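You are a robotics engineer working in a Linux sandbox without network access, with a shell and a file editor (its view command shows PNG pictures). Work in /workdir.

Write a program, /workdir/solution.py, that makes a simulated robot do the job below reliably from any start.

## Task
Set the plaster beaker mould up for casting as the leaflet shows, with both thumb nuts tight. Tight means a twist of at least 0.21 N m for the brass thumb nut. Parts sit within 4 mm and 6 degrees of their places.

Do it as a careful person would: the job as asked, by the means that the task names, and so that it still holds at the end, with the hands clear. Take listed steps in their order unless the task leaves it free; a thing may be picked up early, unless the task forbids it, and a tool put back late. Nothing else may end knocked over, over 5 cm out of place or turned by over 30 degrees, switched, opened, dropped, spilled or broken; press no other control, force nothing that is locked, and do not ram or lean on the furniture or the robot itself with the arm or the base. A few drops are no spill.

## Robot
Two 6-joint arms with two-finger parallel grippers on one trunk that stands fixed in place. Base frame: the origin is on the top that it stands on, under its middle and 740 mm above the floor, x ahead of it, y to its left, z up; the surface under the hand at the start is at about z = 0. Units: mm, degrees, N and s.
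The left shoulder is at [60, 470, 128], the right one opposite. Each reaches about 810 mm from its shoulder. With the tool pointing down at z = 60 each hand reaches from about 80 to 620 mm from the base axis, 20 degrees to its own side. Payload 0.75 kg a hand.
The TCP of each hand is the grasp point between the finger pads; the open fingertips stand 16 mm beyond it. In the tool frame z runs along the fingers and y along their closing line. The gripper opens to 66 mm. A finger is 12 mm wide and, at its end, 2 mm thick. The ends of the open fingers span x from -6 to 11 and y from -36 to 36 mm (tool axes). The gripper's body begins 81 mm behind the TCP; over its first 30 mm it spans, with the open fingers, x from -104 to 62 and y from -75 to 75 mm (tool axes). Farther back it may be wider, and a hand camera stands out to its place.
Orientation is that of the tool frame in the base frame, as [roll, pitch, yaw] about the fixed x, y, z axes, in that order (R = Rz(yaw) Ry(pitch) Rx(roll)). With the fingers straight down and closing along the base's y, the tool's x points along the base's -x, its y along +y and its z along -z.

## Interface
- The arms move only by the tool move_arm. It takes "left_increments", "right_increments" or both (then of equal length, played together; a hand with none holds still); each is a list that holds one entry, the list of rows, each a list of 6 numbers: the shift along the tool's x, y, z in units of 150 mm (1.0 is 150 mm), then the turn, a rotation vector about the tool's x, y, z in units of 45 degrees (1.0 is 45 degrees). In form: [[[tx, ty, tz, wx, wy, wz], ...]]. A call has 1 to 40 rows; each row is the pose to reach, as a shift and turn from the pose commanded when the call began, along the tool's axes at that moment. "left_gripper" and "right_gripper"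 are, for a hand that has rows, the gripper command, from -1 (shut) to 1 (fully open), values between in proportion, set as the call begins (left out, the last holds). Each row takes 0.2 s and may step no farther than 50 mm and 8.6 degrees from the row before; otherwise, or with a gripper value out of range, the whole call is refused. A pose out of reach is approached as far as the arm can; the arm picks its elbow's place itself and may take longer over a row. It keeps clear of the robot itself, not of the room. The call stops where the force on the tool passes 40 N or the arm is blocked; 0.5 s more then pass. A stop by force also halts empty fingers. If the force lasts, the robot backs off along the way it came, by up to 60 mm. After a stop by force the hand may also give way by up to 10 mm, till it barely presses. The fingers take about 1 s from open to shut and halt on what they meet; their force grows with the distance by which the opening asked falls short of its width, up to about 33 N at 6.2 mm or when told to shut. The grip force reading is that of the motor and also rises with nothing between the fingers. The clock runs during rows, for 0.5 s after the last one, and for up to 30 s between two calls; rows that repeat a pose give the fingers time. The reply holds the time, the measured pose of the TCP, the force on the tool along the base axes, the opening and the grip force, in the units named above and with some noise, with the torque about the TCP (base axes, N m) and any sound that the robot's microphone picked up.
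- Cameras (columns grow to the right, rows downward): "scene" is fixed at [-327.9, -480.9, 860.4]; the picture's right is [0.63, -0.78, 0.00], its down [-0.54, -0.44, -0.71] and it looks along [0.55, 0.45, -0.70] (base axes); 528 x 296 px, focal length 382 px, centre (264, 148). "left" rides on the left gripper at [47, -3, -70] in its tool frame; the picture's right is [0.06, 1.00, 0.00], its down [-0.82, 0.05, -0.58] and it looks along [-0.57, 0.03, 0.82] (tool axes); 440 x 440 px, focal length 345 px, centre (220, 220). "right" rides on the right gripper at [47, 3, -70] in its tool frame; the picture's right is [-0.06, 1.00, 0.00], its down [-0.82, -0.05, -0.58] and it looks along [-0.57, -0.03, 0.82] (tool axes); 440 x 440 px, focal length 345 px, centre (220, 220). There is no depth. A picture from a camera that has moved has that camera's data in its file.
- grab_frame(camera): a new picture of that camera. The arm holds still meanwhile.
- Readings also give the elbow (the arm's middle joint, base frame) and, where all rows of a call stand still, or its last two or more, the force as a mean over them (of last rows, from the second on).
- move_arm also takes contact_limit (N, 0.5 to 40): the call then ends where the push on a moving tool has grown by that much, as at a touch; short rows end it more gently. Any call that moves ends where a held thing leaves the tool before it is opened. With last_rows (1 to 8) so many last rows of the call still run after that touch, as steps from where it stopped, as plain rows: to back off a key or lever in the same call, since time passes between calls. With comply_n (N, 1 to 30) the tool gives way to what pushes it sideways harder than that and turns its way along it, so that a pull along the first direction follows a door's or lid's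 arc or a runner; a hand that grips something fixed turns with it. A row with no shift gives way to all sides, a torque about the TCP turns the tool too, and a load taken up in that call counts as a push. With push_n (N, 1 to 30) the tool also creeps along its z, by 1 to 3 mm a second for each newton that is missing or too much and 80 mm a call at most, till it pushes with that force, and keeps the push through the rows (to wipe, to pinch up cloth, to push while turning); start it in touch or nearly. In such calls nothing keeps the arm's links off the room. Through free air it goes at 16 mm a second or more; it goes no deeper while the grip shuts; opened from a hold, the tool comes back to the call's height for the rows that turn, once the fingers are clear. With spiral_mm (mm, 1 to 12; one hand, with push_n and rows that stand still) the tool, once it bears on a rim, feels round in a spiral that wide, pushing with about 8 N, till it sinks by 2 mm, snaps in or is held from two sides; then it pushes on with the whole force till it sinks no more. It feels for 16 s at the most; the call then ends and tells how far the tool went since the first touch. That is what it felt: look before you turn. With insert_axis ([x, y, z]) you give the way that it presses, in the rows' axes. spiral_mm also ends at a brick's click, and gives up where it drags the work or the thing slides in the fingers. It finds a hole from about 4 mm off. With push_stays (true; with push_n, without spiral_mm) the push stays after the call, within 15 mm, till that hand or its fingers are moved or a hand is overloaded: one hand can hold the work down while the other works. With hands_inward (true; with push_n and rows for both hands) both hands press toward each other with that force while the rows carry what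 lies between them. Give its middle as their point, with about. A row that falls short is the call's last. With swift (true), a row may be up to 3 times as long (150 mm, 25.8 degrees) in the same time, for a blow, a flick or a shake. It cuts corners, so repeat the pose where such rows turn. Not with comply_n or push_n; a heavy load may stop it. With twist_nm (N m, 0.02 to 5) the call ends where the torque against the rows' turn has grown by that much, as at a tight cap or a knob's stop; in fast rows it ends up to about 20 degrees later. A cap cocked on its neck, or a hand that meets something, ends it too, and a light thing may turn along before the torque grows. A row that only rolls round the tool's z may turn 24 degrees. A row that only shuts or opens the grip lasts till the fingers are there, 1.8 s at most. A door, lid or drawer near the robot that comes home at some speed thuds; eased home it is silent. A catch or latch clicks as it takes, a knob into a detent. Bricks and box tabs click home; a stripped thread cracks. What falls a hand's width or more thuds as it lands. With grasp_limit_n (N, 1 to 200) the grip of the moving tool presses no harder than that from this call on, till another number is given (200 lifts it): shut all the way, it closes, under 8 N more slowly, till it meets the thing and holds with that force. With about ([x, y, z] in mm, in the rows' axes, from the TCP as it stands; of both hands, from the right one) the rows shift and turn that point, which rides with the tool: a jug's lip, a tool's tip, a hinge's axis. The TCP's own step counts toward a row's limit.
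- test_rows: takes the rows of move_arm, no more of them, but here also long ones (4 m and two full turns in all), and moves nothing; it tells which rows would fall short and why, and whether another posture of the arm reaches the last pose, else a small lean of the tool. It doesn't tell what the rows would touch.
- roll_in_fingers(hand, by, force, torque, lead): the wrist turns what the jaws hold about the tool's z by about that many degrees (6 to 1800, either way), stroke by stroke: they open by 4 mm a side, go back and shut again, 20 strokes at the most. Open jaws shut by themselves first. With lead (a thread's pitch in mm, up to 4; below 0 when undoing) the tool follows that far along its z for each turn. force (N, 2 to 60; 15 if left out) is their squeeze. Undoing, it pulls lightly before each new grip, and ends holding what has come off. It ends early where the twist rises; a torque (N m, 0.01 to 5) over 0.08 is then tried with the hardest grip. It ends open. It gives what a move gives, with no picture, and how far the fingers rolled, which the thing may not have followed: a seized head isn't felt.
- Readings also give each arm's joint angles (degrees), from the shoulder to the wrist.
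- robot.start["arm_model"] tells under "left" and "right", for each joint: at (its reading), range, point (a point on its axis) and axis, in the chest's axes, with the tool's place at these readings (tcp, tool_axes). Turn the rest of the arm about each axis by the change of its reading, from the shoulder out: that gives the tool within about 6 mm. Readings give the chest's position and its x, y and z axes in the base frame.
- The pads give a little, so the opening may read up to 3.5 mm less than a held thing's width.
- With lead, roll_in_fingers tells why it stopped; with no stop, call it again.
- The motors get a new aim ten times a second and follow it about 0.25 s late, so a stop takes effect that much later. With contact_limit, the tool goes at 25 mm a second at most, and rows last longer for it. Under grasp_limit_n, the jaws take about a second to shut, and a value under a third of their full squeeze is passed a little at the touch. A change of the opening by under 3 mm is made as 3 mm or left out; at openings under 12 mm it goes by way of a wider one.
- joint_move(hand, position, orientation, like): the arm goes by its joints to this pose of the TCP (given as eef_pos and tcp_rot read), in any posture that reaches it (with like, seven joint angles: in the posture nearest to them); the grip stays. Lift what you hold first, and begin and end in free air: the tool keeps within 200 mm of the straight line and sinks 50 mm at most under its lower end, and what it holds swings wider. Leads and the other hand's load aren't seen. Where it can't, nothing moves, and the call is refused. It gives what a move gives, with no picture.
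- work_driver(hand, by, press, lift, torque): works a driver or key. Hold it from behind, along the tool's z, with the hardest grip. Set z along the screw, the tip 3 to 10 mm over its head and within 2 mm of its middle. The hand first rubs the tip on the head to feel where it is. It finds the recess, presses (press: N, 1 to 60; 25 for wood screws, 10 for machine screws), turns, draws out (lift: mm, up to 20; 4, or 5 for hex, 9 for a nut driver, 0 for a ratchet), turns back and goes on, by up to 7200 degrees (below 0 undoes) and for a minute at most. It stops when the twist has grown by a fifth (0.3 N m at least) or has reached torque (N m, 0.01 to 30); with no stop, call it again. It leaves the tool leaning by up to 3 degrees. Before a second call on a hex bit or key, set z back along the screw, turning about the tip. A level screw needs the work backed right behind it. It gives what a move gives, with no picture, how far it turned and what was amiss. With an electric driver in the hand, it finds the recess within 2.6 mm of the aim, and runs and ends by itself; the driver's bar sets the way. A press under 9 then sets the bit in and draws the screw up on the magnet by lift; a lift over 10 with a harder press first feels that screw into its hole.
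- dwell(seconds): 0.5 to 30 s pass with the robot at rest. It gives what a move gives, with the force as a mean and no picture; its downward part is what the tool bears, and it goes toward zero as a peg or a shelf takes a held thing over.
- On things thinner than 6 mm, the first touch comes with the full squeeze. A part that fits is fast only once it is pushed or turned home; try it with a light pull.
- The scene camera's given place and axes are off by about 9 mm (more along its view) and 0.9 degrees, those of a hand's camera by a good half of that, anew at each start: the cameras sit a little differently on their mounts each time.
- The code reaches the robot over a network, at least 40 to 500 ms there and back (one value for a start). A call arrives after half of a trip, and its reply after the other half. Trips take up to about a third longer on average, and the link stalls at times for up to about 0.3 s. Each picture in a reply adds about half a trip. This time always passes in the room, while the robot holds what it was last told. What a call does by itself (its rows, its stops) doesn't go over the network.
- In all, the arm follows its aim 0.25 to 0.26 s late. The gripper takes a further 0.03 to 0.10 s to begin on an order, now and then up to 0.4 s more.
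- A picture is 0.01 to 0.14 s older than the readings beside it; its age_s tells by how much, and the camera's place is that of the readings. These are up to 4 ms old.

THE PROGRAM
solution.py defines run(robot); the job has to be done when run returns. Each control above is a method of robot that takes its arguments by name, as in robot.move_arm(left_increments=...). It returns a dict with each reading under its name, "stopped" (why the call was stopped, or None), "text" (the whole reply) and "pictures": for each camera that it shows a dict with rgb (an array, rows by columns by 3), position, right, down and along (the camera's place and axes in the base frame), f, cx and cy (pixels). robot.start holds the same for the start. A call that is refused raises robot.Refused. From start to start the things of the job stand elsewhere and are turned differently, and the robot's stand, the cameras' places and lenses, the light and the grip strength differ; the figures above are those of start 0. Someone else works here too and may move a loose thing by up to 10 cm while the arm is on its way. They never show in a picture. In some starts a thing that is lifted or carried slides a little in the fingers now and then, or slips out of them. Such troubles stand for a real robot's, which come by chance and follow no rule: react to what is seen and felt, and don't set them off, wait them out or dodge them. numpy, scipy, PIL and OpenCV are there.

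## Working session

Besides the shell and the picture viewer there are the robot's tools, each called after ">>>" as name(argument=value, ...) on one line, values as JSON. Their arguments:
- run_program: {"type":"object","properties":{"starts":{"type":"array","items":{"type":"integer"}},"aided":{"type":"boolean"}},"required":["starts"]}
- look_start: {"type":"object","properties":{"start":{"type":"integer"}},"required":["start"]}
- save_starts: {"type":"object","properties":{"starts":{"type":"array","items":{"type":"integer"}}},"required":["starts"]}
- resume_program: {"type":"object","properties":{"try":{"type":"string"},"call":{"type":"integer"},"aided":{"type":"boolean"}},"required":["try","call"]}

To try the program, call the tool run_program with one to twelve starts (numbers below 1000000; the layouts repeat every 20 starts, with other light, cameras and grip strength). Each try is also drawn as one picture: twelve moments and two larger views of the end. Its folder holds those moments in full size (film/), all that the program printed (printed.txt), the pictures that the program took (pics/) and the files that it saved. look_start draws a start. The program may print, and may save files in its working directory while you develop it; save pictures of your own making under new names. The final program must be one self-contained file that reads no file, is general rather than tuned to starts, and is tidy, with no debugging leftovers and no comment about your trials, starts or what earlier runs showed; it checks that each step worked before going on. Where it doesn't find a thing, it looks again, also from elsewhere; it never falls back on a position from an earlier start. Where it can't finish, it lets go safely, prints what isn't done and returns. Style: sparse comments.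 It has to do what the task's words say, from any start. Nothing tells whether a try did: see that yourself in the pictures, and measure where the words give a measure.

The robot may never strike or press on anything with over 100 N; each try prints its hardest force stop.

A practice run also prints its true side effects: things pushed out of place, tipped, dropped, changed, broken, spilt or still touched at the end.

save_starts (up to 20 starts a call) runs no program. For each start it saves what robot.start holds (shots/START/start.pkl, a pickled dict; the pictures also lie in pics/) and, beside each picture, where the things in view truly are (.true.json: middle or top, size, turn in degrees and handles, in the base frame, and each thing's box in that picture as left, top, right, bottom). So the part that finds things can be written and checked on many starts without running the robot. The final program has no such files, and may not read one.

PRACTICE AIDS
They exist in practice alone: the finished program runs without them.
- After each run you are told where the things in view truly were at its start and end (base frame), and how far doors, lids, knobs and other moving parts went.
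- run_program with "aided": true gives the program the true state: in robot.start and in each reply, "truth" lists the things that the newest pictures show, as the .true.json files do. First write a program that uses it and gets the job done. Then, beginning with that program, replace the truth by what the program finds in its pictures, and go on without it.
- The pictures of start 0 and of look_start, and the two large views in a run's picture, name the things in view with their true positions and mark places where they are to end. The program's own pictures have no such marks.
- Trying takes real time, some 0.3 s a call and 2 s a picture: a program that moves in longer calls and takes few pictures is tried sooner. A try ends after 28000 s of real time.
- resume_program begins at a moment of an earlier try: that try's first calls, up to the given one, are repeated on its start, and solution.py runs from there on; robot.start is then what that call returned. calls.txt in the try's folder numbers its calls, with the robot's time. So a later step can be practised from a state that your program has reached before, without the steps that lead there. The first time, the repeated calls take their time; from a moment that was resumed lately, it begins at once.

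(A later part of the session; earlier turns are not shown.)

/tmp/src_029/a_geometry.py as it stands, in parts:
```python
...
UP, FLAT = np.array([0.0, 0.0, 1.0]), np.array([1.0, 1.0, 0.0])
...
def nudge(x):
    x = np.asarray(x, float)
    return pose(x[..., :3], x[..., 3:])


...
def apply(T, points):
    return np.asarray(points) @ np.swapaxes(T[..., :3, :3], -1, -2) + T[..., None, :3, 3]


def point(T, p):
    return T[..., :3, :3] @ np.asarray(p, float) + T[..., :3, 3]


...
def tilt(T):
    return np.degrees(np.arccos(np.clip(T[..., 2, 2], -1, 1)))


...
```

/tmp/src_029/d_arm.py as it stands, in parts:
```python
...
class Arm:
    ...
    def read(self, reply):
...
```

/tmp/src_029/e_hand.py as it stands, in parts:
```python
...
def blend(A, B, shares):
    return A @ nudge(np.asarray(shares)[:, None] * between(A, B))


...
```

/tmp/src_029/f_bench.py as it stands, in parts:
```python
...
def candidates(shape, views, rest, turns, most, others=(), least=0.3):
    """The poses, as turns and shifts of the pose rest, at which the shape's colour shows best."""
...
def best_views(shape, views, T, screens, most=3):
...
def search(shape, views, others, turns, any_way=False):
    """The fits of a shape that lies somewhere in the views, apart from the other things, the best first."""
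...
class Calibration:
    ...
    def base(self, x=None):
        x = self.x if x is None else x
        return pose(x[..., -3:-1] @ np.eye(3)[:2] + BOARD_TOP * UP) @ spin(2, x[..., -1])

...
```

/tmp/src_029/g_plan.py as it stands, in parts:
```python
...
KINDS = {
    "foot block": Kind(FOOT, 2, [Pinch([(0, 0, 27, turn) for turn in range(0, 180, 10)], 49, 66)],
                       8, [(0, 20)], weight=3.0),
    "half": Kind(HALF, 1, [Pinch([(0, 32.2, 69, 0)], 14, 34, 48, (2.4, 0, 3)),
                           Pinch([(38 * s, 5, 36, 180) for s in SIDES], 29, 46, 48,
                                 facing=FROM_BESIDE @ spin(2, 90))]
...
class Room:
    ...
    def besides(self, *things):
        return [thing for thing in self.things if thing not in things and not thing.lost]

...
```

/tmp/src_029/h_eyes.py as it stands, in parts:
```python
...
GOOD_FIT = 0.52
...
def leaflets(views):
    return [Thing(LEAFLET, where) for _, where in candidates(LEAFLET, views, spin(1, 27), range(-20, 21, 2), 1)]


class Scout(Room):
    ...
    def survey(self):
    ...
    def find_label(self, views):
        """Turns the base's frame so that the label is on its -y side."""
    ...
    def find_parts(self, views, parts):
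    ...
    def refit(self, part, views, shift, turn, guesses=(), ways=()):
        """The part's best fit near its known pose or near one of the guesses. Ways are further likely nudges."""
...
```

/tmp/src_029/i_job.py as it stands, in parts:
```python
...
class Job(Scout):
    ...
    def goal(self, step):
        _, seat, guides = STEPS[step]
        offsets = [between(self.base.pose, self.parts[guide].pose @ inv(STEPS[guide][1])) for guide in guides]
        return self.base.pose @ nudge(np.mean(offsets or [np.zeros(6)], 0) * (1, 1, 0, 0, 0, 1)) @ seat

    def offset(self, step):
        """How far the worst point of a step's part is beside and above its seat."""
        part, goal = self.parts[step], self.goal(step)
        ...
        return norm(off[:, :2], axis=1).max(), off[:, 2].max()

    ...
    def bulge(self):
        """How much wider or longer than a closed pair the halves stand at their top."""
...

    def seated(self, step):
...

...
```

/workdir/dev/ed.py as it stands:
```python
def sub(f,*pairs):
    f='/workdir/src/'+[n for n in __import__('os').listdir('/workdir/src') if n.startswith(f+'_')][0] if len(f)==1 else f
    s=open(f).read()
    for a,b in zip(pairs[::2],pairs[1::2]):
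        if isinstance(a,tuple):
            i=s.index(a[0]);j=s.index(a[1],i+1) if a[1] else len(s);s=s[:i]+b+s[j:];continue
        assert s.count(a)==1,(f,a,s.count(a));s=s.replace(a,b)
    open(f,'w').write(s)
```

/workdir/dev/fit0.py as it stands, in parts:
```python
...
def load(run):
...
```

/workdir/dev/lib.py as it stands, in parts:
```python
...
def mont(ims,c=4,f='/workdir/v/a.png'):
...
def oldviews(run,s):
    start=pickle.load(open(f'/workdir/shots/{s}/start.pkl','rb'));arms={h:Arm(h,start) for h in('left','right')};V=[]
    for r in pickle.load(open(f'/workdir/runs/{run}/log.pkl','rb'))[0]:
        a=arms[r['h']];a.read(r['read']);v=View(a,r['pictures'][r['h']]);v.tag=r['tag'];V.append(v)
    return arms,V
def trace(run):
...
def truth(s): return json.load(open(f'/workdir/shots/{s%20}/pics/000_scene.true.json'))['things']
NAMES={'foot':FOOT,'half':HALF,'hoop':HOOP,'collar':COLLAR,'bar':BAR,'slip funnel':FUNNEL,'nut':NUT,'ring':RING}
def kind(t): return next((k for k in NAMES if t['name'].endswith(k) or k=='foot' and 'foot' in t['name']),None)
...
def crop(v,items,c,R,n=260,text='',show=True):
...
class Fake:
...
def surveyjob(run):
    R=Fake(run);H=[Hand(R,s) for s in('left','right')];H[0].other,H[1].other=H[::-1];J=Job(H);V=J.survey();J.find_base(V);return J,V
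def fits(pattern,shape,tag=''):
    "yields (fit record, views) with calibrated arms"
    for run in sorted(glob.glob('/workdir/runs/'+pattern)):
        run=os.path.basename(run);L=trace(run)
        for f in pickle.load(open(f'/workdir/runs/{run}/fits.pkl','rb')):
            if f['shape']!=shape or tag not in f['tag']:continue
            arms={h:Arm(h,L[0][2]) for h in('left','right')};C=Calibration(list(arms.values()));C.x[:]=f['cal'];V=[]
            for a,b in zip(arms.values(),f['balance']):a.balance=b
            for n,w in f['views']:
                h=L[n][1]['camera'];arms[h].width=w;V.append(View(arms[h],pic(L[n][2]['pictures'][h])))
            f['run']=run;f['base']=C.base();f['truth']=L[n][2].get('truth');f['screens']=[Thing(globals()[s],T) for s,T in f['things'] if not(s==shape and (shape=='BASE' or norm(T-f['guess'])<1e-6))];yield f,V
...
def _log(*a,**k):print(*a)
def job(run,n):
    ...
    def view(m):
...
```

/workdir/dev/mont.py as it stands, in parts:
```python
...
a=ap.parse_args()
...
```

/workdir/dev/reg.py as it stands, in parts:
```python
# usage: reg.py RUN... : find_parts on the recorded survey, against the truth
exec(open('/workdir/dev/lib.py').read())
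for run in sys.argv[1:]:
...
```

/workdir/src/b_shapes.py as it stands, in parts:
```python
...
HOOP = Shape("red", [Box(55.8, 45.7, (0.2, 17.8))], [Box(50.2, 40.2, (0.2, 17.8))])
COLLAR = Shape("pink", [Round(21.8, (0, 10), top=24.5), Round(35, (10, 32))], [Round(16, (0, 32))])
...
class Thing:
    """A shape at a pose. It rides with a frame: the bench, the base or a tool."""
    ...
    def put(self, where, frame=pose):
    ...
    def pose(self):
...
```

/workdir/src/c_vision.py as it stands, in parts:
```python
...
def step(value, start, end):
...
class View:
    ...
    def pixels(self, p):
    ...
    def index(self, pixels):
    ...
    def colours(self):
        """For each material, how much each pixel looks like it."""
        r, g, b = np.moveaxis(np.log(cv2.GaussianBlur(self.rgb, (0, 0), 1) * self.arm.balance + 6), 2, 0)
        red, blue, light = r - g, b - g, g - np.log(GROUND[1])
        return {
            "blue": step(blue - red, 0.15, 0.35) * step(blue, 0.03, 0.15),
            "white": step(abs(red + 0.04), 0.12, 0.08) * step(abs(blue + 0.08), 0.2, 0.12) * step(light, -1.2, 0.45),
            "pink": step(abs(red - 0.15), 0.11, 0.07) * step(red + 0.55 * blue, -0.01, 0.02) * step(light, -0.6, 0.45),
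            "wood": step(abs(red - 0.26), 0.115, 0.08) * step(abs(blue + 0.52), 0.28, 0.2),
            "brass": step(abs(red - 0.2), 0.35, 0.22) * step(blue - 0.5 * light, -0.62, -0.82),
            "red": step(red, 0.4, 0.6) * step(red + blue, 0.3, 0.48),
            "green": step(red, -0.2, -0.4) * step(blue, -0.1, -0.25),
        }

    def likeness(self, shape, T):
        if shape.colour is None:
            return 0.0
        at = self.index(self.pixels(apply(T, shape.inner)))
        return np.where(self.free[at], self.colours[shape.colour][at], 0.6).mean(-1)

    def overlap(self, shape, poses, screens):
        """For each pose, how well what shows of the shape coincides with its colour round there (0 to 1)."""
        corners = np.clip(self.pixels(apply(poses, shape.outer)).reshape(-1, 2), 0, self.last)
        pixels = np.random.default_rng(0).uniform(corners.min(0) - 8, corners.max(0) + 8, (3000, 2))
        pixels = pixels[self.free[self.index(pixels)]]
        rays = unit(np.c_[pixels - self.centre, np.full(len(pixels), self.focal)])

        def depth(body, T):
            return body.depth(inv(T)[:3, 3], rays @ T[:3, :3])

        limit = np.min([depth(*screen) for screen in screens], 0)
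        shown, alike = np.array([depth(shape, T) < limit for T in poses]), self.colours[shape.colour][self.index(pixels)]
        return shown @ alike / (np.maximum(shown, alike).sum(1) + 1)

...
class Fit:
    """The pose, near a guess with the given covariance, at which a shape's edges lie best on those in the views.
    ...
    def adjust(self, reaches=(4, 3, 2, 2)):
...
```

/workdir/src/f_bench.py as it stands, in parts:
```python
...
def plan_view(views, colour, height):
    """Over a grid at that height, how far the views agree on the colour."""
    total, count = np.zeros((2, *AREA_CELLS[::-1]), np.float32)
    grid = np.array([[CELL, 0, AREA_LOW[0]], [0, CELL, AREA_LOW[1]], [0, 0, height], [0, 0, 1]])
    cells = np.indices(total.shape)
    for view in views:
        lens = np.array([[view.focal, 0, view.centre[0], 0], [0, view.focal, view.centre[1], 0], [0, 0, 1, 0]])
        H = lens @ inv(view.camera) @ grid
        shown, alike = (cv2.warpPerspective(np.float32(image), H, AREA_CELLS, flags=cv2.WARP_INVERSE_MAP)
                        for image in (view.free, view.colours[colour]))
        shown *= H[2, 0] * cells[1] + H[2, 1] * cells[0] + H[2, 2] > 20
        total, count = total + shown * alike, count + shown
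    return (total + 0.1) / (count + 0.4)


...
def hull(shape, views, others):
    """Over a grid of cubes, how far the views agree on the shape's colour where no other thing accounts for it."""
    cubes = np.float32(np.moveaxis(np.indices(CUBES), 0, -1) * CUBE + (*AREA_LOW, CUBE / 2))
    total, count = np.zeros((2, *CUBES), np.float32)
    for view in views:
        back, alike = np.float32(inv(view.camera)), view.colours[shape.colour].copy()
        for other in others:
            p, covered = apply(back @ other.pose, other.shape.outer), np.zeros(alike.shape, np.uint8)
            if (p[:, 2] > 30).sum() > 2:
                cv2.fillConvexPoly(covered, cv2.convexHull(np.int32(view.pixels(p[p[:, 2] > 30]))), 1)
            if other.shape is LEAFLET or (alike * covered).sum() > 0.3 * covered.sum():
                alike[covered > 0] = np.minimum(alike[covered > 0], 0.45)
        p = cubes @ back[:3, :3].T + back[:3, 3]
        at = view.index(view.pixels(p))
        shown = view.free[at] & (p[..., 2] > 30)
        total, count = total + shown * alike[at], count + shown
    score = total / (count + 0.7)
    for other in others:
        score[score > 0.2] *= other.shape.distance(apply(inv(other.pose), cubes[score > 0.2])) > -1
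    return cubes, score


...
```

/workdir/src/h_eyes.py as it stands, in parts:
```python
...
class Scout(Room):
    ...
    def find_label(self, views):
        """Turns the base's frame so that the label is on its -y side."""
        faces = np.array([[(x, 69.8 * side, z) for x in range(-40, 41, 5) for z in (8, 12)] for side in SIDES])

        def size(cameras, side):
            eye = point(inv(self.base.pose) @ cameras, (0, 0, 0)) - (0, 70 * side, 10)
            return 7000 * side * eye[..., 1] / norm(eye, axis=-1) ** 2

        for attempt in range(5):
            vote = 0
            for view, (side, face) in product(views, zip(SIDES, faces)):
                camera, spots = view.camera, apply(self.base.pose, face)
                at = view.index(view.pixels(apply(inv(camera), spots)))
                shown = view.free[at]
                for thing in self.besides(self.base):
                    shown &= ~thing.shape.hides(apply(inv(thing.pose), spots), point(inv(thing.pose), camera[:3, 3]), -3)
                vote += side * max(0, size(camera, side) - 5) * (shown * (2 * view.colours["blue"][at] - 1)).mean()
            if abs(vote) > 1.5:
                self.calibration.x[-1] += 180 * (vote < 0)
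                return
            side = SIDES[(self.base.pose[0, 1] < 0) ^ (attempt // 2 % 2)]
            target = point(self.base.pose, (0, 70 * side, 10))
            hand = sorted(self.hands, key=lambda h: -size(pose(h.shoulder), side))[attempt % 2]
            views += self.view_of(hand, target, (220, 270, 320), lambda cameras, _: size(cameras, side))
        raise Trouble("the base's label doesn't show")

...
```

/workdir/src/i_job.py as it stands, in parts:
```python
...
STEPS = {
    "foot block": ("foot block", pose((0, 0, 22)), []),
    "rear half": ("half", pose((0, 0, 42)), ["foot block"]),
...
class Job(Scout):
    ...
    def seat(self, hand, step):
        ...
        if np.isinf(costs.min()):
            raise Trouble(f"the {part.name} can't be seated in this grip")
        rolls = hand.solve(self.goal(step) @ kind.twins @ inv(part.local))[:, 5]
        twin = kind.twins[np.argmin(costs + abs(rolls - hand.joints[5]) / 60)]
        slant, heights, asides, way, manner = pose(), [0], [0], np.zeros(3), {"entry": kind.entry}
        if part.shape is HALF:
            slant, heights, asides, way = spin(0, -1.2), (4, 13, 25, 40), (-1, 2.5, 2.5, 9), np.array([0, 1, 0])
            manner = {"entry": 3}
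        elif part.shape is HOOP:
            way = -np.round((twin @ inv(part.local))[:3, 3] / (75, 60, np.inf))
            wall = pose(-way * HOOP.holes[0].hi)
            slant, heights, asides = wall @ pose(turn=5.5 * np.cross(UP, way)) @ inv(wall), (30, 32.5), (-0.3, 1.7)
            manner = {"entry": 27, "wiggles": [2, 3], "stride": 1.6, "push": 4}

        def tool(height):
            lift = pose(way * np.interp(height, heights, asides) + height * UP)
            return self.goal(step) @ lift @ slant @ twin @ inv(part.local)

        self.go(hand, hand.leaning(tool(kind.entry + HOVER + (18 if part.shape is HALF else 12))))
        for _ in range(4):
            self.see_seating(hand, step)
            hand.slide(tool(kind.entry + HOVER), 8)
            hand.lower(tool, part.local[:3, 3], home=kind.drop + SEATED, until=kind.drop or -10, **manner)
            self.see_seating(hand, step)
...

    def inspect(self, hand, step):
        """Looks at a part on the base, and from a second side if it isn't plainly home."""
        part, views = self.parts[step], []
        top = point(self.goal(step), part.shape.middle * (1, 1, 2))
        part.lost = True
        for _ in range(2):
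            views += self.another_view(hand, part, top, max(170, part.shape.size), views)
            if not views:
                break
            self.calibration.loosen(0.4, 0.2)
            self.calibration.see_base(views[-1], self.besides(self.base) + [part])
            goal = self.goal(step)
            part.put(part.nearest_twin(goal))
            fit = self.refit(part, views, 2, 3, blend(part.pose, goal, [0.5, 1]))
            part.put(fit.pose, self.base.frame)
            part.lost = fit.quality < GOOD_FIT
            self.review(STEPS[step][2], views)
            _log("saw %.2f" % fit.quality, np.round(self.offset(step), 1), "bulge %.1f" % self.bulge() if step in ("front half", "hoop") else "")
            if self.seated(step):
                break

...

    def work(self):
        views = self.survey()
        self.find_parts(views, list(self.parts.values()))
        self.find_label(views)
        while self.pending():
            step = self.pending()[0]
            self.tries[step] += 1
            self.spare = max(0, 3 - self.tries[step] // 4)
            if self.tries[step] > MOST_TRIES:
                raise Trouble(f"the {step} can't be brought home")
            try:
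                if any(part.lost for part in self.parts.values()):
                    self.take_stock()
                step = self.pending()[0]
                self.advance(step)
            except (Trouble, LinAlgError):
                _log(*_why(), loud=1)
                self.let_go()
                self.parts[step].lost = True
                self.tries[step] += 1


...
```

```bash
cd /workdir; cat > /tmp/e.py <<'E'
exec(open('/workdir/dev/ed.py').read())
sub('i','''    def inspect(self, hand, step):
        """Looks at a part on the base, and from a second side if it isn't plainly home."""''','''    def see_hoop(self, hoop, views):
        """The hoop's fit on the halves, and its worth. Their edges can pass for its own, so its colour decides."""
        def overlap(poses):
            return np.mean([view.overlap(HOOP, back @ poses, screens) for view, back, screens in fits[0].views], 0)

        fits = [self.refit(hoop, views, *span) for span in [(2, 3), (4, 9)]]
        grid = nudge(list(product([0], [0], range(0, 28, 3), range(-8, 9, 4), (-6, 0, 6), [0])))
        grid = self.goal("hoop") @ pose(HOOP.middle) @ grid @ pose(-HOOP.middle)
        fits += [Fit(HOOP, views, T, fits[0].doubt, self.besides(hoop)).adjust((8, 5, 3, 2))
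                 for T in grid[np.argsort(-overlap(grid))[:6]]]
        worths = step(overlap([fit.pose for fit in fits]), 0.1, 0.95) * [fit.quality + 0.1 for fit in fits]
        return fits[worths.argmax()], worths.max()

    def inspect(self, hand, step):
        """Looks at a part on the base, and from a second side if it isn't plainly home."""''',
'''            fit = self.refit(part, views, 2, 3, blend(part.pose, goal, [0.5, 1]))
            part.put(fit.pose, self.base.frame)
            part.lost = fit.quality < GOOD_FIT
''','''            if part.shape is HOOP:
                fit, worth = self.see_hoop(part, views)
            else:
                fit = self.refit(part, views, 2, 3, blend(part.pose, goal, [0.5, 1]))
                worth = fit.quality
            part.put(fit.pose, self.base.frame)
            part.lost = worth < GOOD_FIT
''','''_log("saw %.2f" % fit.quality, np.round(self.offset(step), 1), "bulge %.1f" % self.bulge() if step in ("front half", "hoop") else "")
            if self.seated(step):''','''_log("saw %.2f" % worth, np.round(self.offset(step), 1), "bulge %.1f" % self.bulge() if step in ("front half", "hoop") else "", fit=fit)
            if self.seated(step) and part.shape is not HOOP:''')
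E
python3 /tmp/e.py
cat > /tmp/h.py <<'E'
exec(open('/workdir/dev/lib.py').read())
for run in sorted(glob.glob('/workdir/runs/'+sys.argv[1])):
    run=os.path.basename(run)
    if not os.path.exists(f'/workdir/runs/{run}/fits.pkl'): continue
    F=[f for f in pickle.load(open(f'/workdir/runs/{run}/fits.pkl','rb')) if f['shape']=='HOOP' and f['tag']=='inspect']
    print('\n'+run,end=' ')
    for k,f in enumerate(F):
        if len(f['views'])==1 and k+1<len(F) and len(F[k+1]['views'])==2: continue
        J=job(run,f['n']);V=[J.view(n) for n,_ in f['views']];part=J.parts['hoop']
        g,w=J.see_hoop(part,V);tr=[t for t in J.L[f['n']][2]['truth'] if 'hoop' in t['name']][0];part.put(g.pose)
        print('| %d(%d) %d/%d→%.0f/%.0f w%.2f a%.1f'%(f['n'],len(V),tr['centre'][2],tr['tilt'],point(g.pose,HOOP.middle)[2],tilt(g.pose),w,J.offset('hoop')[1]),end=' ')
E
python3 /tmp/h.py '029_*' > /tmp/o1 & python3 /tmp/h.py '027_*' > /tmp/o2; wait; cat /tmp/o1 /tmp/o2; cat dev/reg.py
```

```text
029_start20 | 185(2) 132/4→134/4 w0.98 a27.1 | 207(2) 126/9→126/8 w0.86 a23.2 | 234(1) 123/8→122/7 w0.94 a17.3 | 259(2) 123/8→123/8 w0.88 a18.4 
029_start21 | 208(2) 133/3→134/3 w0.93 a25.7 | 230(2) 127/9→128/10 w0.85 a26.8 | 252(2) 123/8→123/7 w0.90 a17.8 | 272(2) 118/6→118/6 w0.89 a12.5 | 290(2) 115/4→115/4 w0.90 a7.7 | 305(1) 112/2→113/4 w0.81 a4.9 
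029_start22 | 188(2) 133/2→133/2 w0.96 a23.7 | 207(2) 127/8→127/8 w0.91 a23.1 | 225(1) 122/7→122/8 w0.92 a18.0 
029_start23 | 207(2) 129/1→129/1 w1.03 a20.0 | 224(2) 124/8→125/7 w0.95 a21.9 | 251(2) 120/6→120/6 w0.90 a13.8 | 271(2) 116/5→116/5 w0.96 a9.2 | 292(2) 114/4→114/3 w0.87 a5.9 | 305(1) 112/1→113/2 w0.94 a3.7 
029_start26 | 185(2) 132/4→133/4 w0.94 a25.9 | 207(2) 126/9→127/10 w0.89 a24.9 | 219(2) 126/10→127/10 w0.83 a24.2 | 227(2) 126/10→126/10 w1.00 a23.1 | 239(2) 126/10→127/10 w0.88 a24.1 | 259(1) 122/3→123/3 w0.90 a15.3 
029_start31 | 184(2) 132/3→132/3 w1.06 a24.1 | 208(2) 127/10→127/9 w0.99 a25.0 | 230(2) 123/8→123/8 w0.98 a18.5 | 256(2) 119/6→120/6 w1.03 a13.9 | 274(2) 115/4→114/4 w0.96 a7.5 | 296(1) 112/1→112/1 w1.04 a2.2 
029_start33 | 193(2) 133/2→135/1 w0.82 a25.9 | 208(2) 128/7→129/8 w0.92 a26.0 | 231(2) 125/5→124/5 w0.99 a18.2 | 250(2) 119/6→120/6 w0.81 a14.9 | 271(2) 116/4→116/4 w0.83 a9.3 | 287(1) 115/3→113/6 w0.89 a8.1 
029_start35 | 231(2) 128/4→128/4 w0.85 a20.2 | 254(2) 122/7→122/7 w0.91 a16.7 | 271(1) 117/5→116/5 w0.89 a9.4 
029_start37 | 215(2) 129/3→129/3 w0.89 a22.3 | 235(2) 123/7→124/6 w0.88 a19.7 | 261(2) 119/6→119/6 w0.97 a13.7 | 278(2) 116/5→116/5 w0.84 a8.7 | 293(1) 112/2→113/1 w0.83 a2.4 
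029_start38 | 199(2) 136/22→138/23 w0.97 a53.5 | 241(2) 132/7→132/7 w1.00 a28.3 | 264(1) 125/9→125/8 w0.96 a21.1 
029_start39 | 182(2) 130/3→130/3 w0.84 a21.7 | 205(2) 122/7→122/7 w0.92 a17.4 | 229(2) 120/6→119/7 w0.93 a13.8 | 246(2) 118/5→118/5 w0.97 a10.3 | 262(2) 115/5→115/6 w0.86 a9.1 | 275(1) 113/1→112/0 w0.91 a1.0 
027_start10 | 216(2) 132/3→132/3 w0.93 a25.0 | 236(2) 126/9→126/9 w0.86 a23.7 | 264(2) 122/7→122/7 w0.92 a16.7 | 284(2) 118/6→118/7 w0.85 a12.2 | 301(2) 114/3→114/3 w0.93 a5.6 | 314(1) 112/1→111/1 w0.88 a1.5 
027_start11 | 189(2) 129/1→129/1 w0.94 a19.9 | 213(2) 125/8→125/8 w0.92 a22.1 | 235(2) 120/7→120/7 w0.85 a15.4 | 262(2) 117/5→117/5 w0.83 a10.5 | 280(2) 113/2→113/2 w0.78 a5.0 | 298(1) 112/1→111/2 w0.99 a1.6 
027_start12 | 192(2) 130/1→131/1 w1.02 a21.5 | 209(2) 126/10→127/10 w0.98 a24.6 | 231(2) 119/6→119/6 w0.72 a14.6 | 247(2) 114/3→115/3 w0.89 a6.5 | 264(1) 112/1→112/2 w0.68 a2.9 
027_start14 | 184(2) 133/3→133/3 w0.94 a25.6 | 207(2) 128/10→128/9 w0.85 a26.4 | 233(2) 121/7→122/7 w0.88 a18.5 | 266(2) 117/5→116/5 w0.85 a10.8 | 293(2) 113/2→113/3 w0.85 a5.0 | 313(1) 112/2→112/0 w0.79 a1.6 
027_start6 
027_start7 | 200(2) 125/19→125/19 w0.98 a29.9 | 250(2) 130/6→130/7 w0.98 a27.4 | 272(2) 127/10→127/10 w0.95 a25.7 | 289(2) 126/11→126/11 w1.02 a25.1 | 309(2) 126/11→126/11 w0.87 a25.4 | 325(2) 119/6→119/6 w0.93 a12.9 | 347(2) 114/4→114/5 w0.83 a7.7 | 359(1) 113/1→112/3 w0.74 a4.2 
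027_start8 | 178(2) 129/4→130/4 w0.94 a23.7 | 212(2) 124/8→123/8 w0.86 a20.3 | 231(2) 119/6→119/6 w0.79 a13.3 | 258(2) 116/5→115/6 w0.98 a10.4 | 273(2) 115/3→114/3 w0.90 a6.0 | 287(1) 112/1→111/2 w1.00 a2.9 
027_start9 | 196(2) 130/4→130/4 w0.88 a22.5 | 222(2) 124/8→125/8 w0.90 a22.7 | 250(2) 119/6→119/6 w0.89 a14.8 | 268(2) 115/4→115/5 w0.90 a8.4 | 287(2) 115/4→115/4 w0.94 a7.8 | 306(2) 112/1→113/1 w0.96 a3.1 # usage: reg.py RUN... : find_parts on the recorded survey, against the truth
exec(open('/workdir/dev/lib.py').read())
for run in sys.argv[1:]:
    L=trace(run);N=[n for n,(a,k,r) in enumerate(L) if a=='grab_frame' and 'survey' in r['who']];J=job(run,N[-1]);V=[J.view(n) for n in N]
    J.things=[J.base]+leaflets(V);J.find_parts(V,list(J.parts.values()));T={(t['name'],*t['centre'],t['tilt']) for n in [0]+N for t in L[n][2]['truth'] if 'tilt' in t}
    o=J.base.pose[:3,3]*FLAT-np.array([t[1:4] for t in T if 'clamp base' in t[0]][0])*FLAT;out=[]
    for p in J.things[2:]:
        t=min((t for t in T if getattr(p,'name','ring')[:4] in t[0]),key=lambda t:norm(p.middle-t[1:4]));e=norm(p.middle-o-t[1:4]);dt=tilt(p.pose)-t[4]
        if e>5 or abs(dt)>6:out.append('%s e%.0f t%.0f/%d'%(t[0],e,tilt(p.pose),t[4]))
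    print(run,len(J.things),*out,flush=True)
```

```bash
cd /workdir; ls runs/029_start36 runs/029_start36/pics | head -50 | tr '\n' ' '; tail -5 runs/029_start36/printed.txt; tail -12 runs/029_start36/calls.txt | cut -c1-150; cat > /tmp/c.py <<'E'
exec(open('/workdir/dev/lib.py').read())
I=[]
for run in ['029_start21','029_start38']:
    L=trace(run);N=[n for n,(a,k,r) in enumerate(L) if a=='grab_frame' and 'survey' in r['who']];J=job(run,N[-1]);V=[J.view(n) for n in N]
    J.things=[J.base]+leaflets(V);T={(t['name'],*t['centre'],t['tilt']) for n in [0]+N for t in L[n][2]['truth'] if 'tilt' in t}
    t=[t for t in T if 'collar' in t[0]][0];print(t,[h.balance for h in J.hands])
    print([(round(s,2),T[:2,3]) for s,T in candidates(COLLAR,V,pose(12*UP),[0],6,J.things,0.1)])
    for f in search(COLLAR,V,J.things,[0])[:3]: print(f.quality,f.support,f.pose[:3,3])
    P=pose((*t[1:3],12))
    for v in best_views(COLLAR,V,P,J.things,4):
        at=v.index(v.pixels(apply(inv(v.camera)@P,COLLAR.inner)));c=np.log(cv2.GaussianBlur(v.rgb,(0,0),1)[at]*v.arm.balance+6)
        print(v.n,v.arm.side,'like %.2f'%v.likeness(COLLAR,inv(v.camera)@P),np.percentile(np.c_[c[:,0]-c[:,1],c[:,2]-c[:,1],c[:,1]-np.log(116)],[20,50,80],axis=0).T.ravel(),np.median(v.rgb[at],0))
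        I.append(crop(v,[],np.array(t[1:4]),70,250,str(v.n)))
mont(I,4)
E
python3 /tmp/c.py
```

```text
runs/029_start36: calls.txt film film.png pics printed.txt solution.py  runs/029_start36/pics: 000_left.json 000_left.png 000_right.json 000_right.png 000_scene.json 000_scene.png 008_left.json 008_left.png 010_left.json 010_left.png 013_left.json 013_left.png 015_left.json 015_left.png 017_left.json 017_left.png 021_right.json 021_right.png 023_right.json 023_right.png 026_right.json 026_right.png 028_right.json 028_right.png 030_right.json 030_right.png 035_left.json 035_left.png 038_left.json 038_left.png 040_left.json 040_left.png 043_left.json 043_left.png 050_right.json 050_right.png 053_right.json 053_right.png 055_right.json 055_right.png 058_right.json 57 132.8 s grab_frame
58 135.1 s move_arm
59 135.2 s grab_frame
60 139.1 s move_arm
61 142.1 s move_arm
62 142.2 s grab_frame
63 144.9 s move_arm
64 144.9 s grab_frame
65 147.4 s move_arm
66 147.5 s grab_frame
67 149.8 s move_arm
68 149.9 s grab_frame
('plaster pouring collar', 425.0, 200.0, 28.0, 0) [array([0.94, 0.94, 0.87], dtype=float32), array([0.75, 0.73, 0.71], dtype=float32)]
[(np.float32(0.3), array([375., 165.])), (np.float32(0.3), array([285., 140.])), (np.float32(0.3), array([240., 130.])), (np.float32(0.29), array([380., 195.])), (np.float32(0.29), array([ 375., -240.])), (np.float32(0.29), array([305., 165.]))]
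0.17692159 0.2278984692013839 [389.06 175.9   18.35]
0.13040392 0.16606451852466528 [385.27 165.77  13.03]
14 left like 0.56 [ 0.13  0.15  0.17 -0.25 -0.2  -0.18 -0.63  0.3   0.38] [193.5 162.5 143. ]
6 left like 0.13 [ 0.01  0.08  0.17 -0.23 -0.18 -0.15 -0.19  0.48  0.73] [225.5 204.  184. ]
28 left like 0.09 [ 0.07  0.09  0.12 -0.2  -0.18 -0.15 -0.05  0.62  0.66] [244.5 223.  198.5]
43 right like 0.17 [ 0.02  0.03  0.15 -0.2  -0.08 -0.03 -0.14  0.46  0.51] [254.  253.  243.5]
('plaster pouring collar', 412.0, 212.0, 28.0, 0) [array([1.02, 1.05, 1.06], dtype=float32), array([0.88, 0.88, 0.87], dtype=float32)]
[(np.float32(0.28), array([410., 215.])), (np.float32(0.27), array([205., 130.])), (np.float32(0.27), array([ 375., -200.])), (np.float32(0.26), array([ 380., -225.])), (np.float32(0.25), array([375., 200.])), (np.float32(0.25), array([ -20., -620.]))]
12 left like 0.44 [ 0.09  0.12  0.14 -0.21 -0.19 -0.17  0.25  0.53  0.67] [216.5 182.5 153.5]
39 right like 0.13 [ 0.01  0.06  0.17 -0.24 -0.16 -0.11 -0.39  0.62  0.68] [254.  244.5 210. ]
6 left like 0.18 [ 0.08  0.1   0.15 -0.23 -0.19 -0.17 -0.11  0.66  0.7 ] [237.  207.5 172.5]
28 left like 0.18 [ 0.09  0.1   0.15 -0.23 -0.19 -0.17 -0.27  0.64  0.68] [235.5 207.5 170.5]
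```

View /workdir/v/a.png

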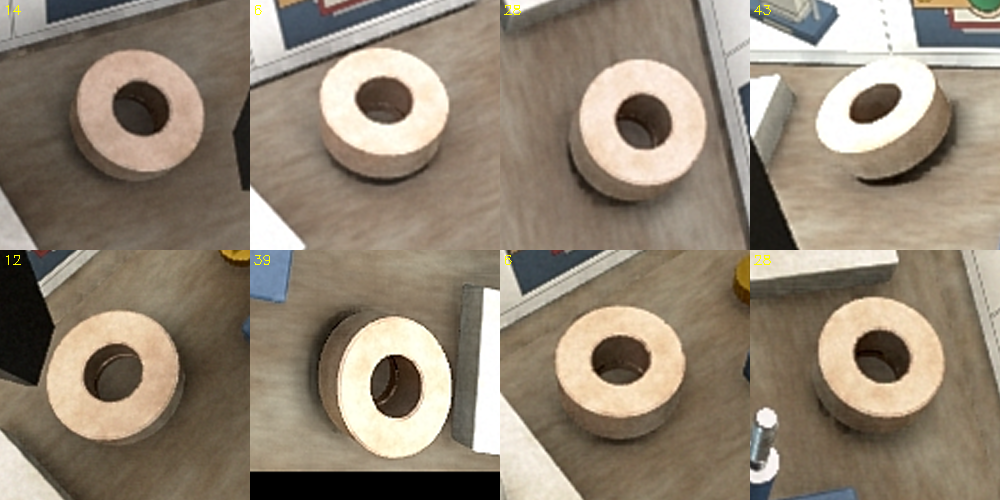

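```bash
cd /workdir; cat > dev/margin.py <<'E'
# usage: margin.py RUN... : colour score at each part's true place / best false place, in the order of find_parts
exec(open('/workdir/dev/lib.py').read())
if os.path.exists('/tmp/patch.py'): exec(open('/tmp/patch.py').read())
for run in sys.argv[1:]:
  try:
    L=trace(run);N=[n for n,(a,k,r) in enumerate(L) if a=='grab_frame' and ('survey' in r['who'] or 'find_base' in r['who'])];J=job(run,N[-1]);V=[J.view(n) for n in N]
  except Exception as e: print(run,'--',repr(e)[:40]);continue
  T={t['name']+str(np.round(np.array(t['centre'])/20)):t for n in [0]+N for t in L[n][2]['truth'] if 'tilt' in t}.values()
  o=J.base.pose[:3,3]*FLAT-np.array([t['centre'] for t in T if 'clamp base' in t['name']][0])*FLAT
  things=[J.base]+leaflets(V);out=[]
  for key,name in [('foot','foot block'),('half','half'),('collar','collar'),('bar','bar'),('hoop','hoop'),('slip funnel','funnel'),('nut','nut')]:
    k=KINDS[name];ts=[t for t in T if kind(t)==key]
    c=candidates(k.shape,V,pose(12*UP),k.turns,14,things,0.1)
    d=lambda P,t:norm((point(P,k.shape.middle)-o-t['centre'])[:2])
    good=[max([(s,i) for i,(s,P) in enumerate(c) if d(P,t)<22] or [(0,0)]) for t in ts];bad=max([s for s,P in c if all(d(P,t)>k.shape.size*.55 for t in ts)] or [0])
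    out.append('%s %s/%.0f'%(key[-4:],','.join('%.0f'%(100*g[0]) for g in good),100*bad))
    things+=[Thing(k.shape,c[i][1] if s else pose(np.array(t['centre'])*FLAT+o+12*UP)) for (s,i),t in zip(good,ts)]
  print(run[:3],run[9:].ljust(2),*out,flush=True)
E
R=$(for s in $(seq 0 39); do ls -d runs/0[12]*_start$s 2>/dev/null | while read d; do [ -f $d/fits.pkl ] && [ $(ls $d/pics | wc -l) -gt 44 ] && basename $d; done | tail -1; done); echo $R > /tmp/surveys; echo $R | xargs -n 16 -P 2 python3 dev/margin.py | sort -k2n
```

```text
024 0  foot 86/0 half 71,80/0 llar 55/27 bar 86/0 hoop 72/0 nnel 92/25 nut 73,64/25
025 1  foot 81/0 half 74,74/0 llar 72/44 bar 89/0 hoop 80/0 nnel 93/25 nut 73,67/25
026 2  foot 83/0 half 71,76/0 llar 49/28 bar 85/0 hoop 83/0 nnel 94/35 nut 71,67/25
026 3  foot 86/0 half 79,81/68 llar 71/39 bar 87/0 hoop 82/34 nnel 87/25 nut 73,72/25
025 4  foot 84/0 half 75,73/0 llar 68/40 bar 82/0 hoop 81/32 nnel 90/39 nut 75,71/25
025 5  foot 83/0 half 75,74/0 llar 52/34 bar 85/0 hoop 70/0 nnel 80/25 nut 68,59/25
027 6  foot 85/0 half 75,66/0 llar 46/30 bar 87/0 hoop 83/0 nnel 91/50 nut 68,62/25
027 7  foot 87/0 half 78,75/64 llar 66/25 bar 83/0 hoop 80/0 nnel 94/25 nut 77,63/25
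027 8  foot 86/0 half 79,77/0 llar 69/28 bar 90/0 hoop 83/0 nnel 91/64 nut 79,53/25
027 9  foot 87/0 half 77,72/0 llar 69/25 bar 86/0 hoop 85/34 nnel 81/25 nut 79,75/25
027 10 foot 80/0 half 76,73/0 llar 48/31 bar 78/55 hoop 80/0 nnel 94/25 nut 67,59/30
027 11 foot 85/0 half 79,78/0 llar 50/29 bar 86/0 hoop 78/0 nnel 80/25 nut 77,65/25
027 12 foot 82/0 half 77,79/64 llar 64/33 bar 84/0 hoop 86/0 nnel 90/37 nut 78,66/25
026 13 foot 88/0 half 74,74/0 llar 37/28 bar 81/0 hoop 75/0 nnel 90/25 nut 67,68/25
027 14 foot 79/0 half 73,70/63 llar 72/46 bar 86/0 hoop 79/0 nnel 84/29 nut 79,67/25
028 15 foot 87/0 half 76,75/0 llar 64/33 bar 82/53 hoop 73/0 nnel 84/28 nut 73,64/25
028 16 foot 86/0 half 79,80/72 llar 41/29 bar 88/0 hoop 70/0 nnel 94/44 nut 70,68/25
028 17 foot 86/0 half 73,74/0 llar 67/47 bar 85/0 hoop 76/0 nnel 89/27 nut 81,75/25
028 18 foot 85/0 half 77,69/0 llar 69/30 bar 87/0 hoop 78/0 nnel 93/51 nut 75,77/25
029 20 foot 87/0 half 70,77/61 llar 58/34 bar 91/0 hoop 73/0 nnel 90/25 nut 71,57/25
029 21 foot 81/0 half 77,77/0 llar 0/30 bar 72/0 hoop 79/0 nnel 92/25 nut 64,65/25
029 22 foot 74/0 half 64,72/0 llar 58/30 bar 83/0 hoop 84/0 nnel 92/27 nut 68,60/25
029 23 foot 87/0 half 78,80/66 llar 74/39 bar 87/0 hoop 78/35 nnel 89/26 nut 71,71/25
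029 26 foot 85/0 half 75,64/0 llar 62/27 bar 87/0 hoop 80/0 nnel 90/44 nut 72,63/25
029 31 foot 84/0 half 77,77/0 llar 64/37 bar 86/0 hoop 77/0 nnel 87/25 nut 77,65/25
029 33 foot 87/0 half 74,75/0 llar 61/28 bar 83/0 hoop 73/0 nnel 90/25 nut 71,78/25
029 35 foot 85/0 half 75,78/0 llar 75/35 bar 84/0 hoop 75/0 nnel 85/32 nut 74,70/25
029 37 foot 87/0 half 73,76/69 llar 66/35 bar 84/0 hoop 77/0 nnel 87/30 nut 79,77/25
029 38 foot 88/0 half 79,73/0 llar 28/27 bar 87/0 hoop 73/0 nnel 92/25 nut 71,71/25
029 39 foot 87/0 half 74,64/0 llar 30/30 bar 80/0 hoop 73/0 nnel 88/43 nut 57,57/25
```

```bash
cd /workdir; cat > /tmp/e.py <<'E'
exec(open('/workdir/dev/ed.py').read())
sub('c','''        return {
            "blue"''','''        pale, glare = step(light, 0.2, 0.5) * step(red + 0.55 * blue, -0.07, -0.03), step(self.rgb[..., 0], 235, 252)
        rosy = step(light, -0.6, 0.45) * step(red + 0.55 * blue, -0.01, 0.02)
        return {
            "blue"''',('''            "pink"''','''            "wood"'''),'''            "pink": np.maximum(step(abs(red - 0.14), 0.12, 0.08), 0.7 * glare) * np.maximum(rosy, pale),
''')
E
python3 /tmp/e.py; cat /tmp/surveys | xargs -n 16 -P 2 python3 dev/margin.py | sort -k2n | awk '{printf "%s:%s ",$2,$8}'
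```

```text
0:69/40 1:76/44 2:68/39 3:75/41 4:72/36 5:74/41 6:66/30 7:72/26 8:73/29 9:75/39 10:61/35 11:68/0 12:70/35 13:52/36 14:75/49 15:73/43 16:70/46 17:68/51 18:72/35 20:67/34 21:56/41 22:71/35 23:74/39 26:68/40 31:73/39 33:74/31 35:75/37 37:67/53 38:62/32 39:63/35 
```

```bash
cd /workdir; cat runs/029_start36/printed.txt; grep -c grab runs/029_start36/calls.txt; ls runs/029_start36/pics/*.png | wc -l; ls -l --time-style=full-iso runs/029_start36/pics/*.png | tail -8 | awk '{print $7,$9}'; grep -n "" runs/029_start21/log.txt | head -8; sed -n 44,80p runs/029_start21/calls.txt | tr '\n' ';'; echo; sed -n 40,70p runs/029_start36/calls.txt | tr '\n' ';'; python3 dev/mont.py $(ls runs/029_start36/pics/*.png | tail -10) -r -s 0.6 -c 5; free -m
```

```text
28
31
00:00:00.000000000 runs/029_start36/pics/069_right.png
00:00:00.000000000 runs/029_start36/pics/071_right.png
00:00:00.000000000 runs/029_start36/pics/073_right.png
00:00:00.000000000 runs/029_start36/pics/076_right.png
00:00:00.000000000 runs/029_start36/pics/079_left.png
00:00:00.000000000 runs/029_start36/pics/082_left.png
00:00:00.000000000 runs/029_start36/pics/084_left.png
00:00:00.000000000 runs/029_start36/pics/086_left.png
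1:75 hunt 0.93/3
2:75 found [429 195  29] 0
3:75 plan left lean 0 
4:85 held 0.83 0.5 [ 0.1  0.  -0.2  0.4 -0.4 -0. ]
5:87 held 0.88 0.5 [ 0.   0.1  0.1  0.1 -0.  -0.1]
6:98 held 0.85 0.5 [ 0.2  0.6  0.3  1.  -0.3 -0.2]
7:98 low [0.6 1.2] [-0.1  0.3  0.6 -0.4  0.3  0.2]
8:103 saw 0.86 [0.6 2. ] 
44 88.0 s move_arm;45 88.1 s grab_frame;46 109.6 s move_arm;47 113.4 s move_arm;48 113.5 s grab_frame;49 117.8 s move_arm;50 117.8 s grab_frame;51 123.1 s move_arm;52 125.7 s move_arm;53 125.8 s grab_frame;54 128.6 s move_arm;55 128.7 s grab_frame;56 131.1 s move_arm;57 131.2 s grab_frame;58 133.5 s move_arm;59 133.5 s grab_frame;60 137.2 s move_arm;61 140.2 s move_arm;62 140.2 s grab_frame;63 143.1 s move_arm;64 143.1 s grab_frame;65 145.8 s move_arm;66 145.9 s grab_frame;67 148.0 s move_arm;68 148.0 s grab_frame;69 157.0 s move_arm;70 157.1 s grab_frame;71 161.4 s move_arm;72 161.4 s grab_frame;73 167.4 s move_arm;74 170.6 s move_arm;75 170.6 s grab_frame;76 194.4 s move_arm;77 194.4 s grab_frame;78 196.2 s move_arm;79 196.3 s grab_frame;80 197.6 s move_arm;
40 80.0 s move_arm;41 80.0 s grab_frame;42 84.9 s move_arm;43 85.0 s grab_frame;44 89.2 s move_arm;45 89.5 s grab_frame;46 111.1 s move_arm;47 114.7 s move_arm;48 114.8 s grab_frame;49 119.1 s move_arm;50 119.2 s grab_frame;51 124.4 s move_arm;52 127.2 s move_arm;53 127.3 s grab_frame;54 130.2 s move_arm;55 130.3 s grab_frame;56 132.8 s move_arm;57 132.8 s grab_frame;58 135.1 s move_arm;59 135.2 s grab_frame;60 139.1 s move_arm;61 142.1 s move_arm;62 142.2 s grab_frame;63 144.9 s move_arm;64 144.9 s grab_frame;65 147.4 s move_arm;66 147.5 s grab_frame;67 149.8 s move_arm;68 149.9 s grab_frame;               total        used        free      shared  buff/cache   available
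Mem:            3984         370        3128          13         715        3614
Swap:              0           0           0
```

View /workdir/v/a.png

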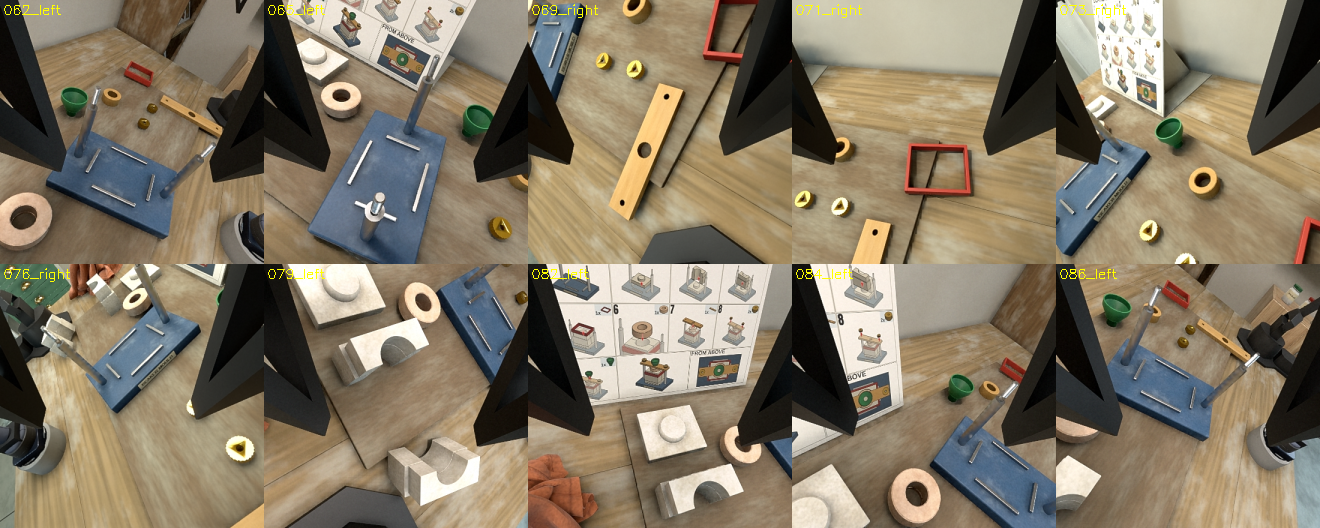

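>>> save_starts(starts=[36])

```text
shots/36: start.pkl, pics/000_scene.true.json, pics/000_right.true.json, pics/000_left.true.json
```

```bash
cd /workdir; grep -n "colours" src/*.py; cat > /tmp/e.py <<'E'
exec(open('/workdir/dev/ed.py').read())
sub('c','''        return {
            "blue"''','''        shares = {
            "blue"''','''step(blue, -0.1, -0.25),
        }
''','''step(blue, -0.1, -0.25),
        }
        return {name: np.uint8(255 * share) for name, share in shares.items()}

    def colour(self, name, at=...):
        return self.colours[name][at] / np.float32(255)
''','self.colours[shape.colour][at]','self.colour(shape.colour, at)','self.colours[shape.colour][self.index(pixels)]','self.colour(shape.colour, self.index(pixels))')
sub('f','view.colours[colour]','view.colour(colour)','view.colours[shape.colour].copy()','view.colour(shape.colour)')
sub('h','view.colours["blue"][at]','view.colour("blue", at)')
sub('i','''    def work(self):
        views = self.survey()
        self.find_parts(views, list(self.parts.values()))
        self.find_label(views)
''','''    def look_round(self):
        views = self.survey()
        self.find_parts(views, list(self.parts.values()))
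        self.find_label(views)

    def work(self):
        self.look_round()
''')
E
python3 /tmp/e.py; python3 /tmp/k.py /workdir/src/; cat /tmp/surveys | xargs -n 16 -P 2 python3 dev/reg.py
```

```text
src/c_vision.py:77:    def colours(self):
src/c_vision.py:97:        return np.where(self.free[at], self.colours[shape.colour][at], 0.6).mean(-1)
src/c_vision.py:110:        shown, alike = np.array([depth(shape, T) < limit for T in poses]), self.colours[shape.colour][self.index(pixels)]
src/f_bench.py:16:                        for image in (view.free, view.colours[colour]))
src/f_bench.py:60:        back, alike = np.float32(inv(view.camera)), view.colours[shape.colour].copy()
src/h_eyes.py:150:                vote += side * max(0, size(camera, side) - 5) * (shown * (2 * view.colours["blue"][at] - 1)).mean()
start rss peak 86 ['394048'] cpu 0
base rss peak 237 ['617060'] cpu 3
parts rss peak 251 ['631560'] cpu 11
[]
[(0.96, array([347.35, 197.77,   8.89])), (0.95, array([347.39, 197.77,   8.88]))]
hunt rss peak 346 ['728436'] cpu 15
028_start16 12
028_start17 12
028_start18 12
029_start20 12
029_start21 12
029_start22 12
029_start23 11
029_start26 12
029_start31 12
029_start33 11 brass thumb nut e1 t11/0
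029_start35 11
029_start37 12
029_start38 12
029_start39 11Traceback (most recent call last):
  File "/workdir/dev/reg.py", line 4, in <module>
    L=trace(run);N=[n for n,(a,k,r) in enumerate(L) if a=='grab_frame' and 'survey' in r['who']];J=job(run,N[-1]);V=[J.view(n) for n in N]
                                                                                                   ~~~^^^^^^^^^^^
  File "<string>", line 131, in job
IndexError: list index out of range
```

```bash
cd /workdir; sed -i "s/and 'survey' in r\['who'\]\]/and ('survey' in r['who'] or 'find_base' in r['who'])]/" dev/reg.py; cat /tmp/surveys | cut -d' ' -f1-16 | xargs -n 8 -P 2 python3 dev/reg.py; cat /tmp/n.py; for s in 20 21 22 23 26 31 33 35 37 38 39; do echo $s $(grep stroke runs/029_start$s/log.txt | grep -v '\[\]' | cut -d' ' -f1,3- | tr '\n' ';'); done
```

```text
027_start8 12 brass thumb nut e5 t26/55
024_start0 12
027_start9 11 mould hoop e5 t0/0
025_start1 12
027_start10 12
026_start2 12
027_start11 12
026_start3 11
027_start12 11
025_start4 11
026_start13 11 brass thumb nut e2 t10/0
025_start5 11
027_start14 11
027_start6 12
028_start15 11
027_start7 12 brass thumb nut e4 t31/46
exec(open('/workdir/dev/lib.py').read())
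run,a,b=sys.argv[1],int(sys.argv[2]),int(sys.argv[3])
L=trace(run)
h='left'
for i in range(a,b):
    name,kw,r=L[i]
    if name=='grab_frame':print(i,'pic');continue
    h='left' if 'left_increments' in kw or kw.get('hand')=='left' else 'right' if name!='dwell' else h
    tr=r.get('truth') or []
    B=[t for t in tr if 'clamp base' in t['name']];N=[t for t in tr if 'nut' in t['name'] and t['centre'][2]>150]
    N=sorted(N,key=lambda t:norm(np.array(t['centre'])-r[h+'_eef_pos']))[:1]
    print(i,[w for w in r['who'] if w not in('call','play','follow')][0][:6],'roll%4.0f w%4.1f'%(r[h+'_joint angles'][6],r[h+'_width']),np.round(r[h+'_wrist_force']).astype(int),'T%.2f'%r[h+'_torque'][2],*['|%d %d %d %d'%(*t['centre'],t['yaw']) for t in B+N],'STOP'*bool(r['stopped']))
20 514 right 0 180.0 155.2 [29];521 right 0 8 155.2 [29 39];768 left 0 28 153.5 [16 26 31 41];
21 598 right 0 28 154.2 [11 21 31 41];809 left 18 8 155.2 [37];
22 548 left 0 12 154.1 [30 34];776 left 6 28 154.1 [14 26 27 41];
23 598 right 0 28 154.0 [15 22 31 37];854 right 24 28 154.9 [12 23 27 35];
26 522 right 0 180.0 154.5 [20 25 30 42];752 left 0 64 154.0 [14 20 34];
31 649 right 18 80 154.2 [14 26 36];883 left 0 176 153.7 [18 26 36];
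33 577 right 24 45 156.1 [46];786 left 0 172 154.3 [26 37];
35 596 left 0 164 153.9 [13 22 22 35];869 left 12 88 153.8 [17 21 39];
37 609 right 0 28 154.5 [17 23 32 41];981 left 0 24 153.8 [13 23 34];
38 540 right 0 12 155.6 [28 34];762 left 0 24 153.9 [16 25 36];
39 623 right 18 32 153.8 [56];839 left 0 180.0 154.3 [11 23 30 38];
```

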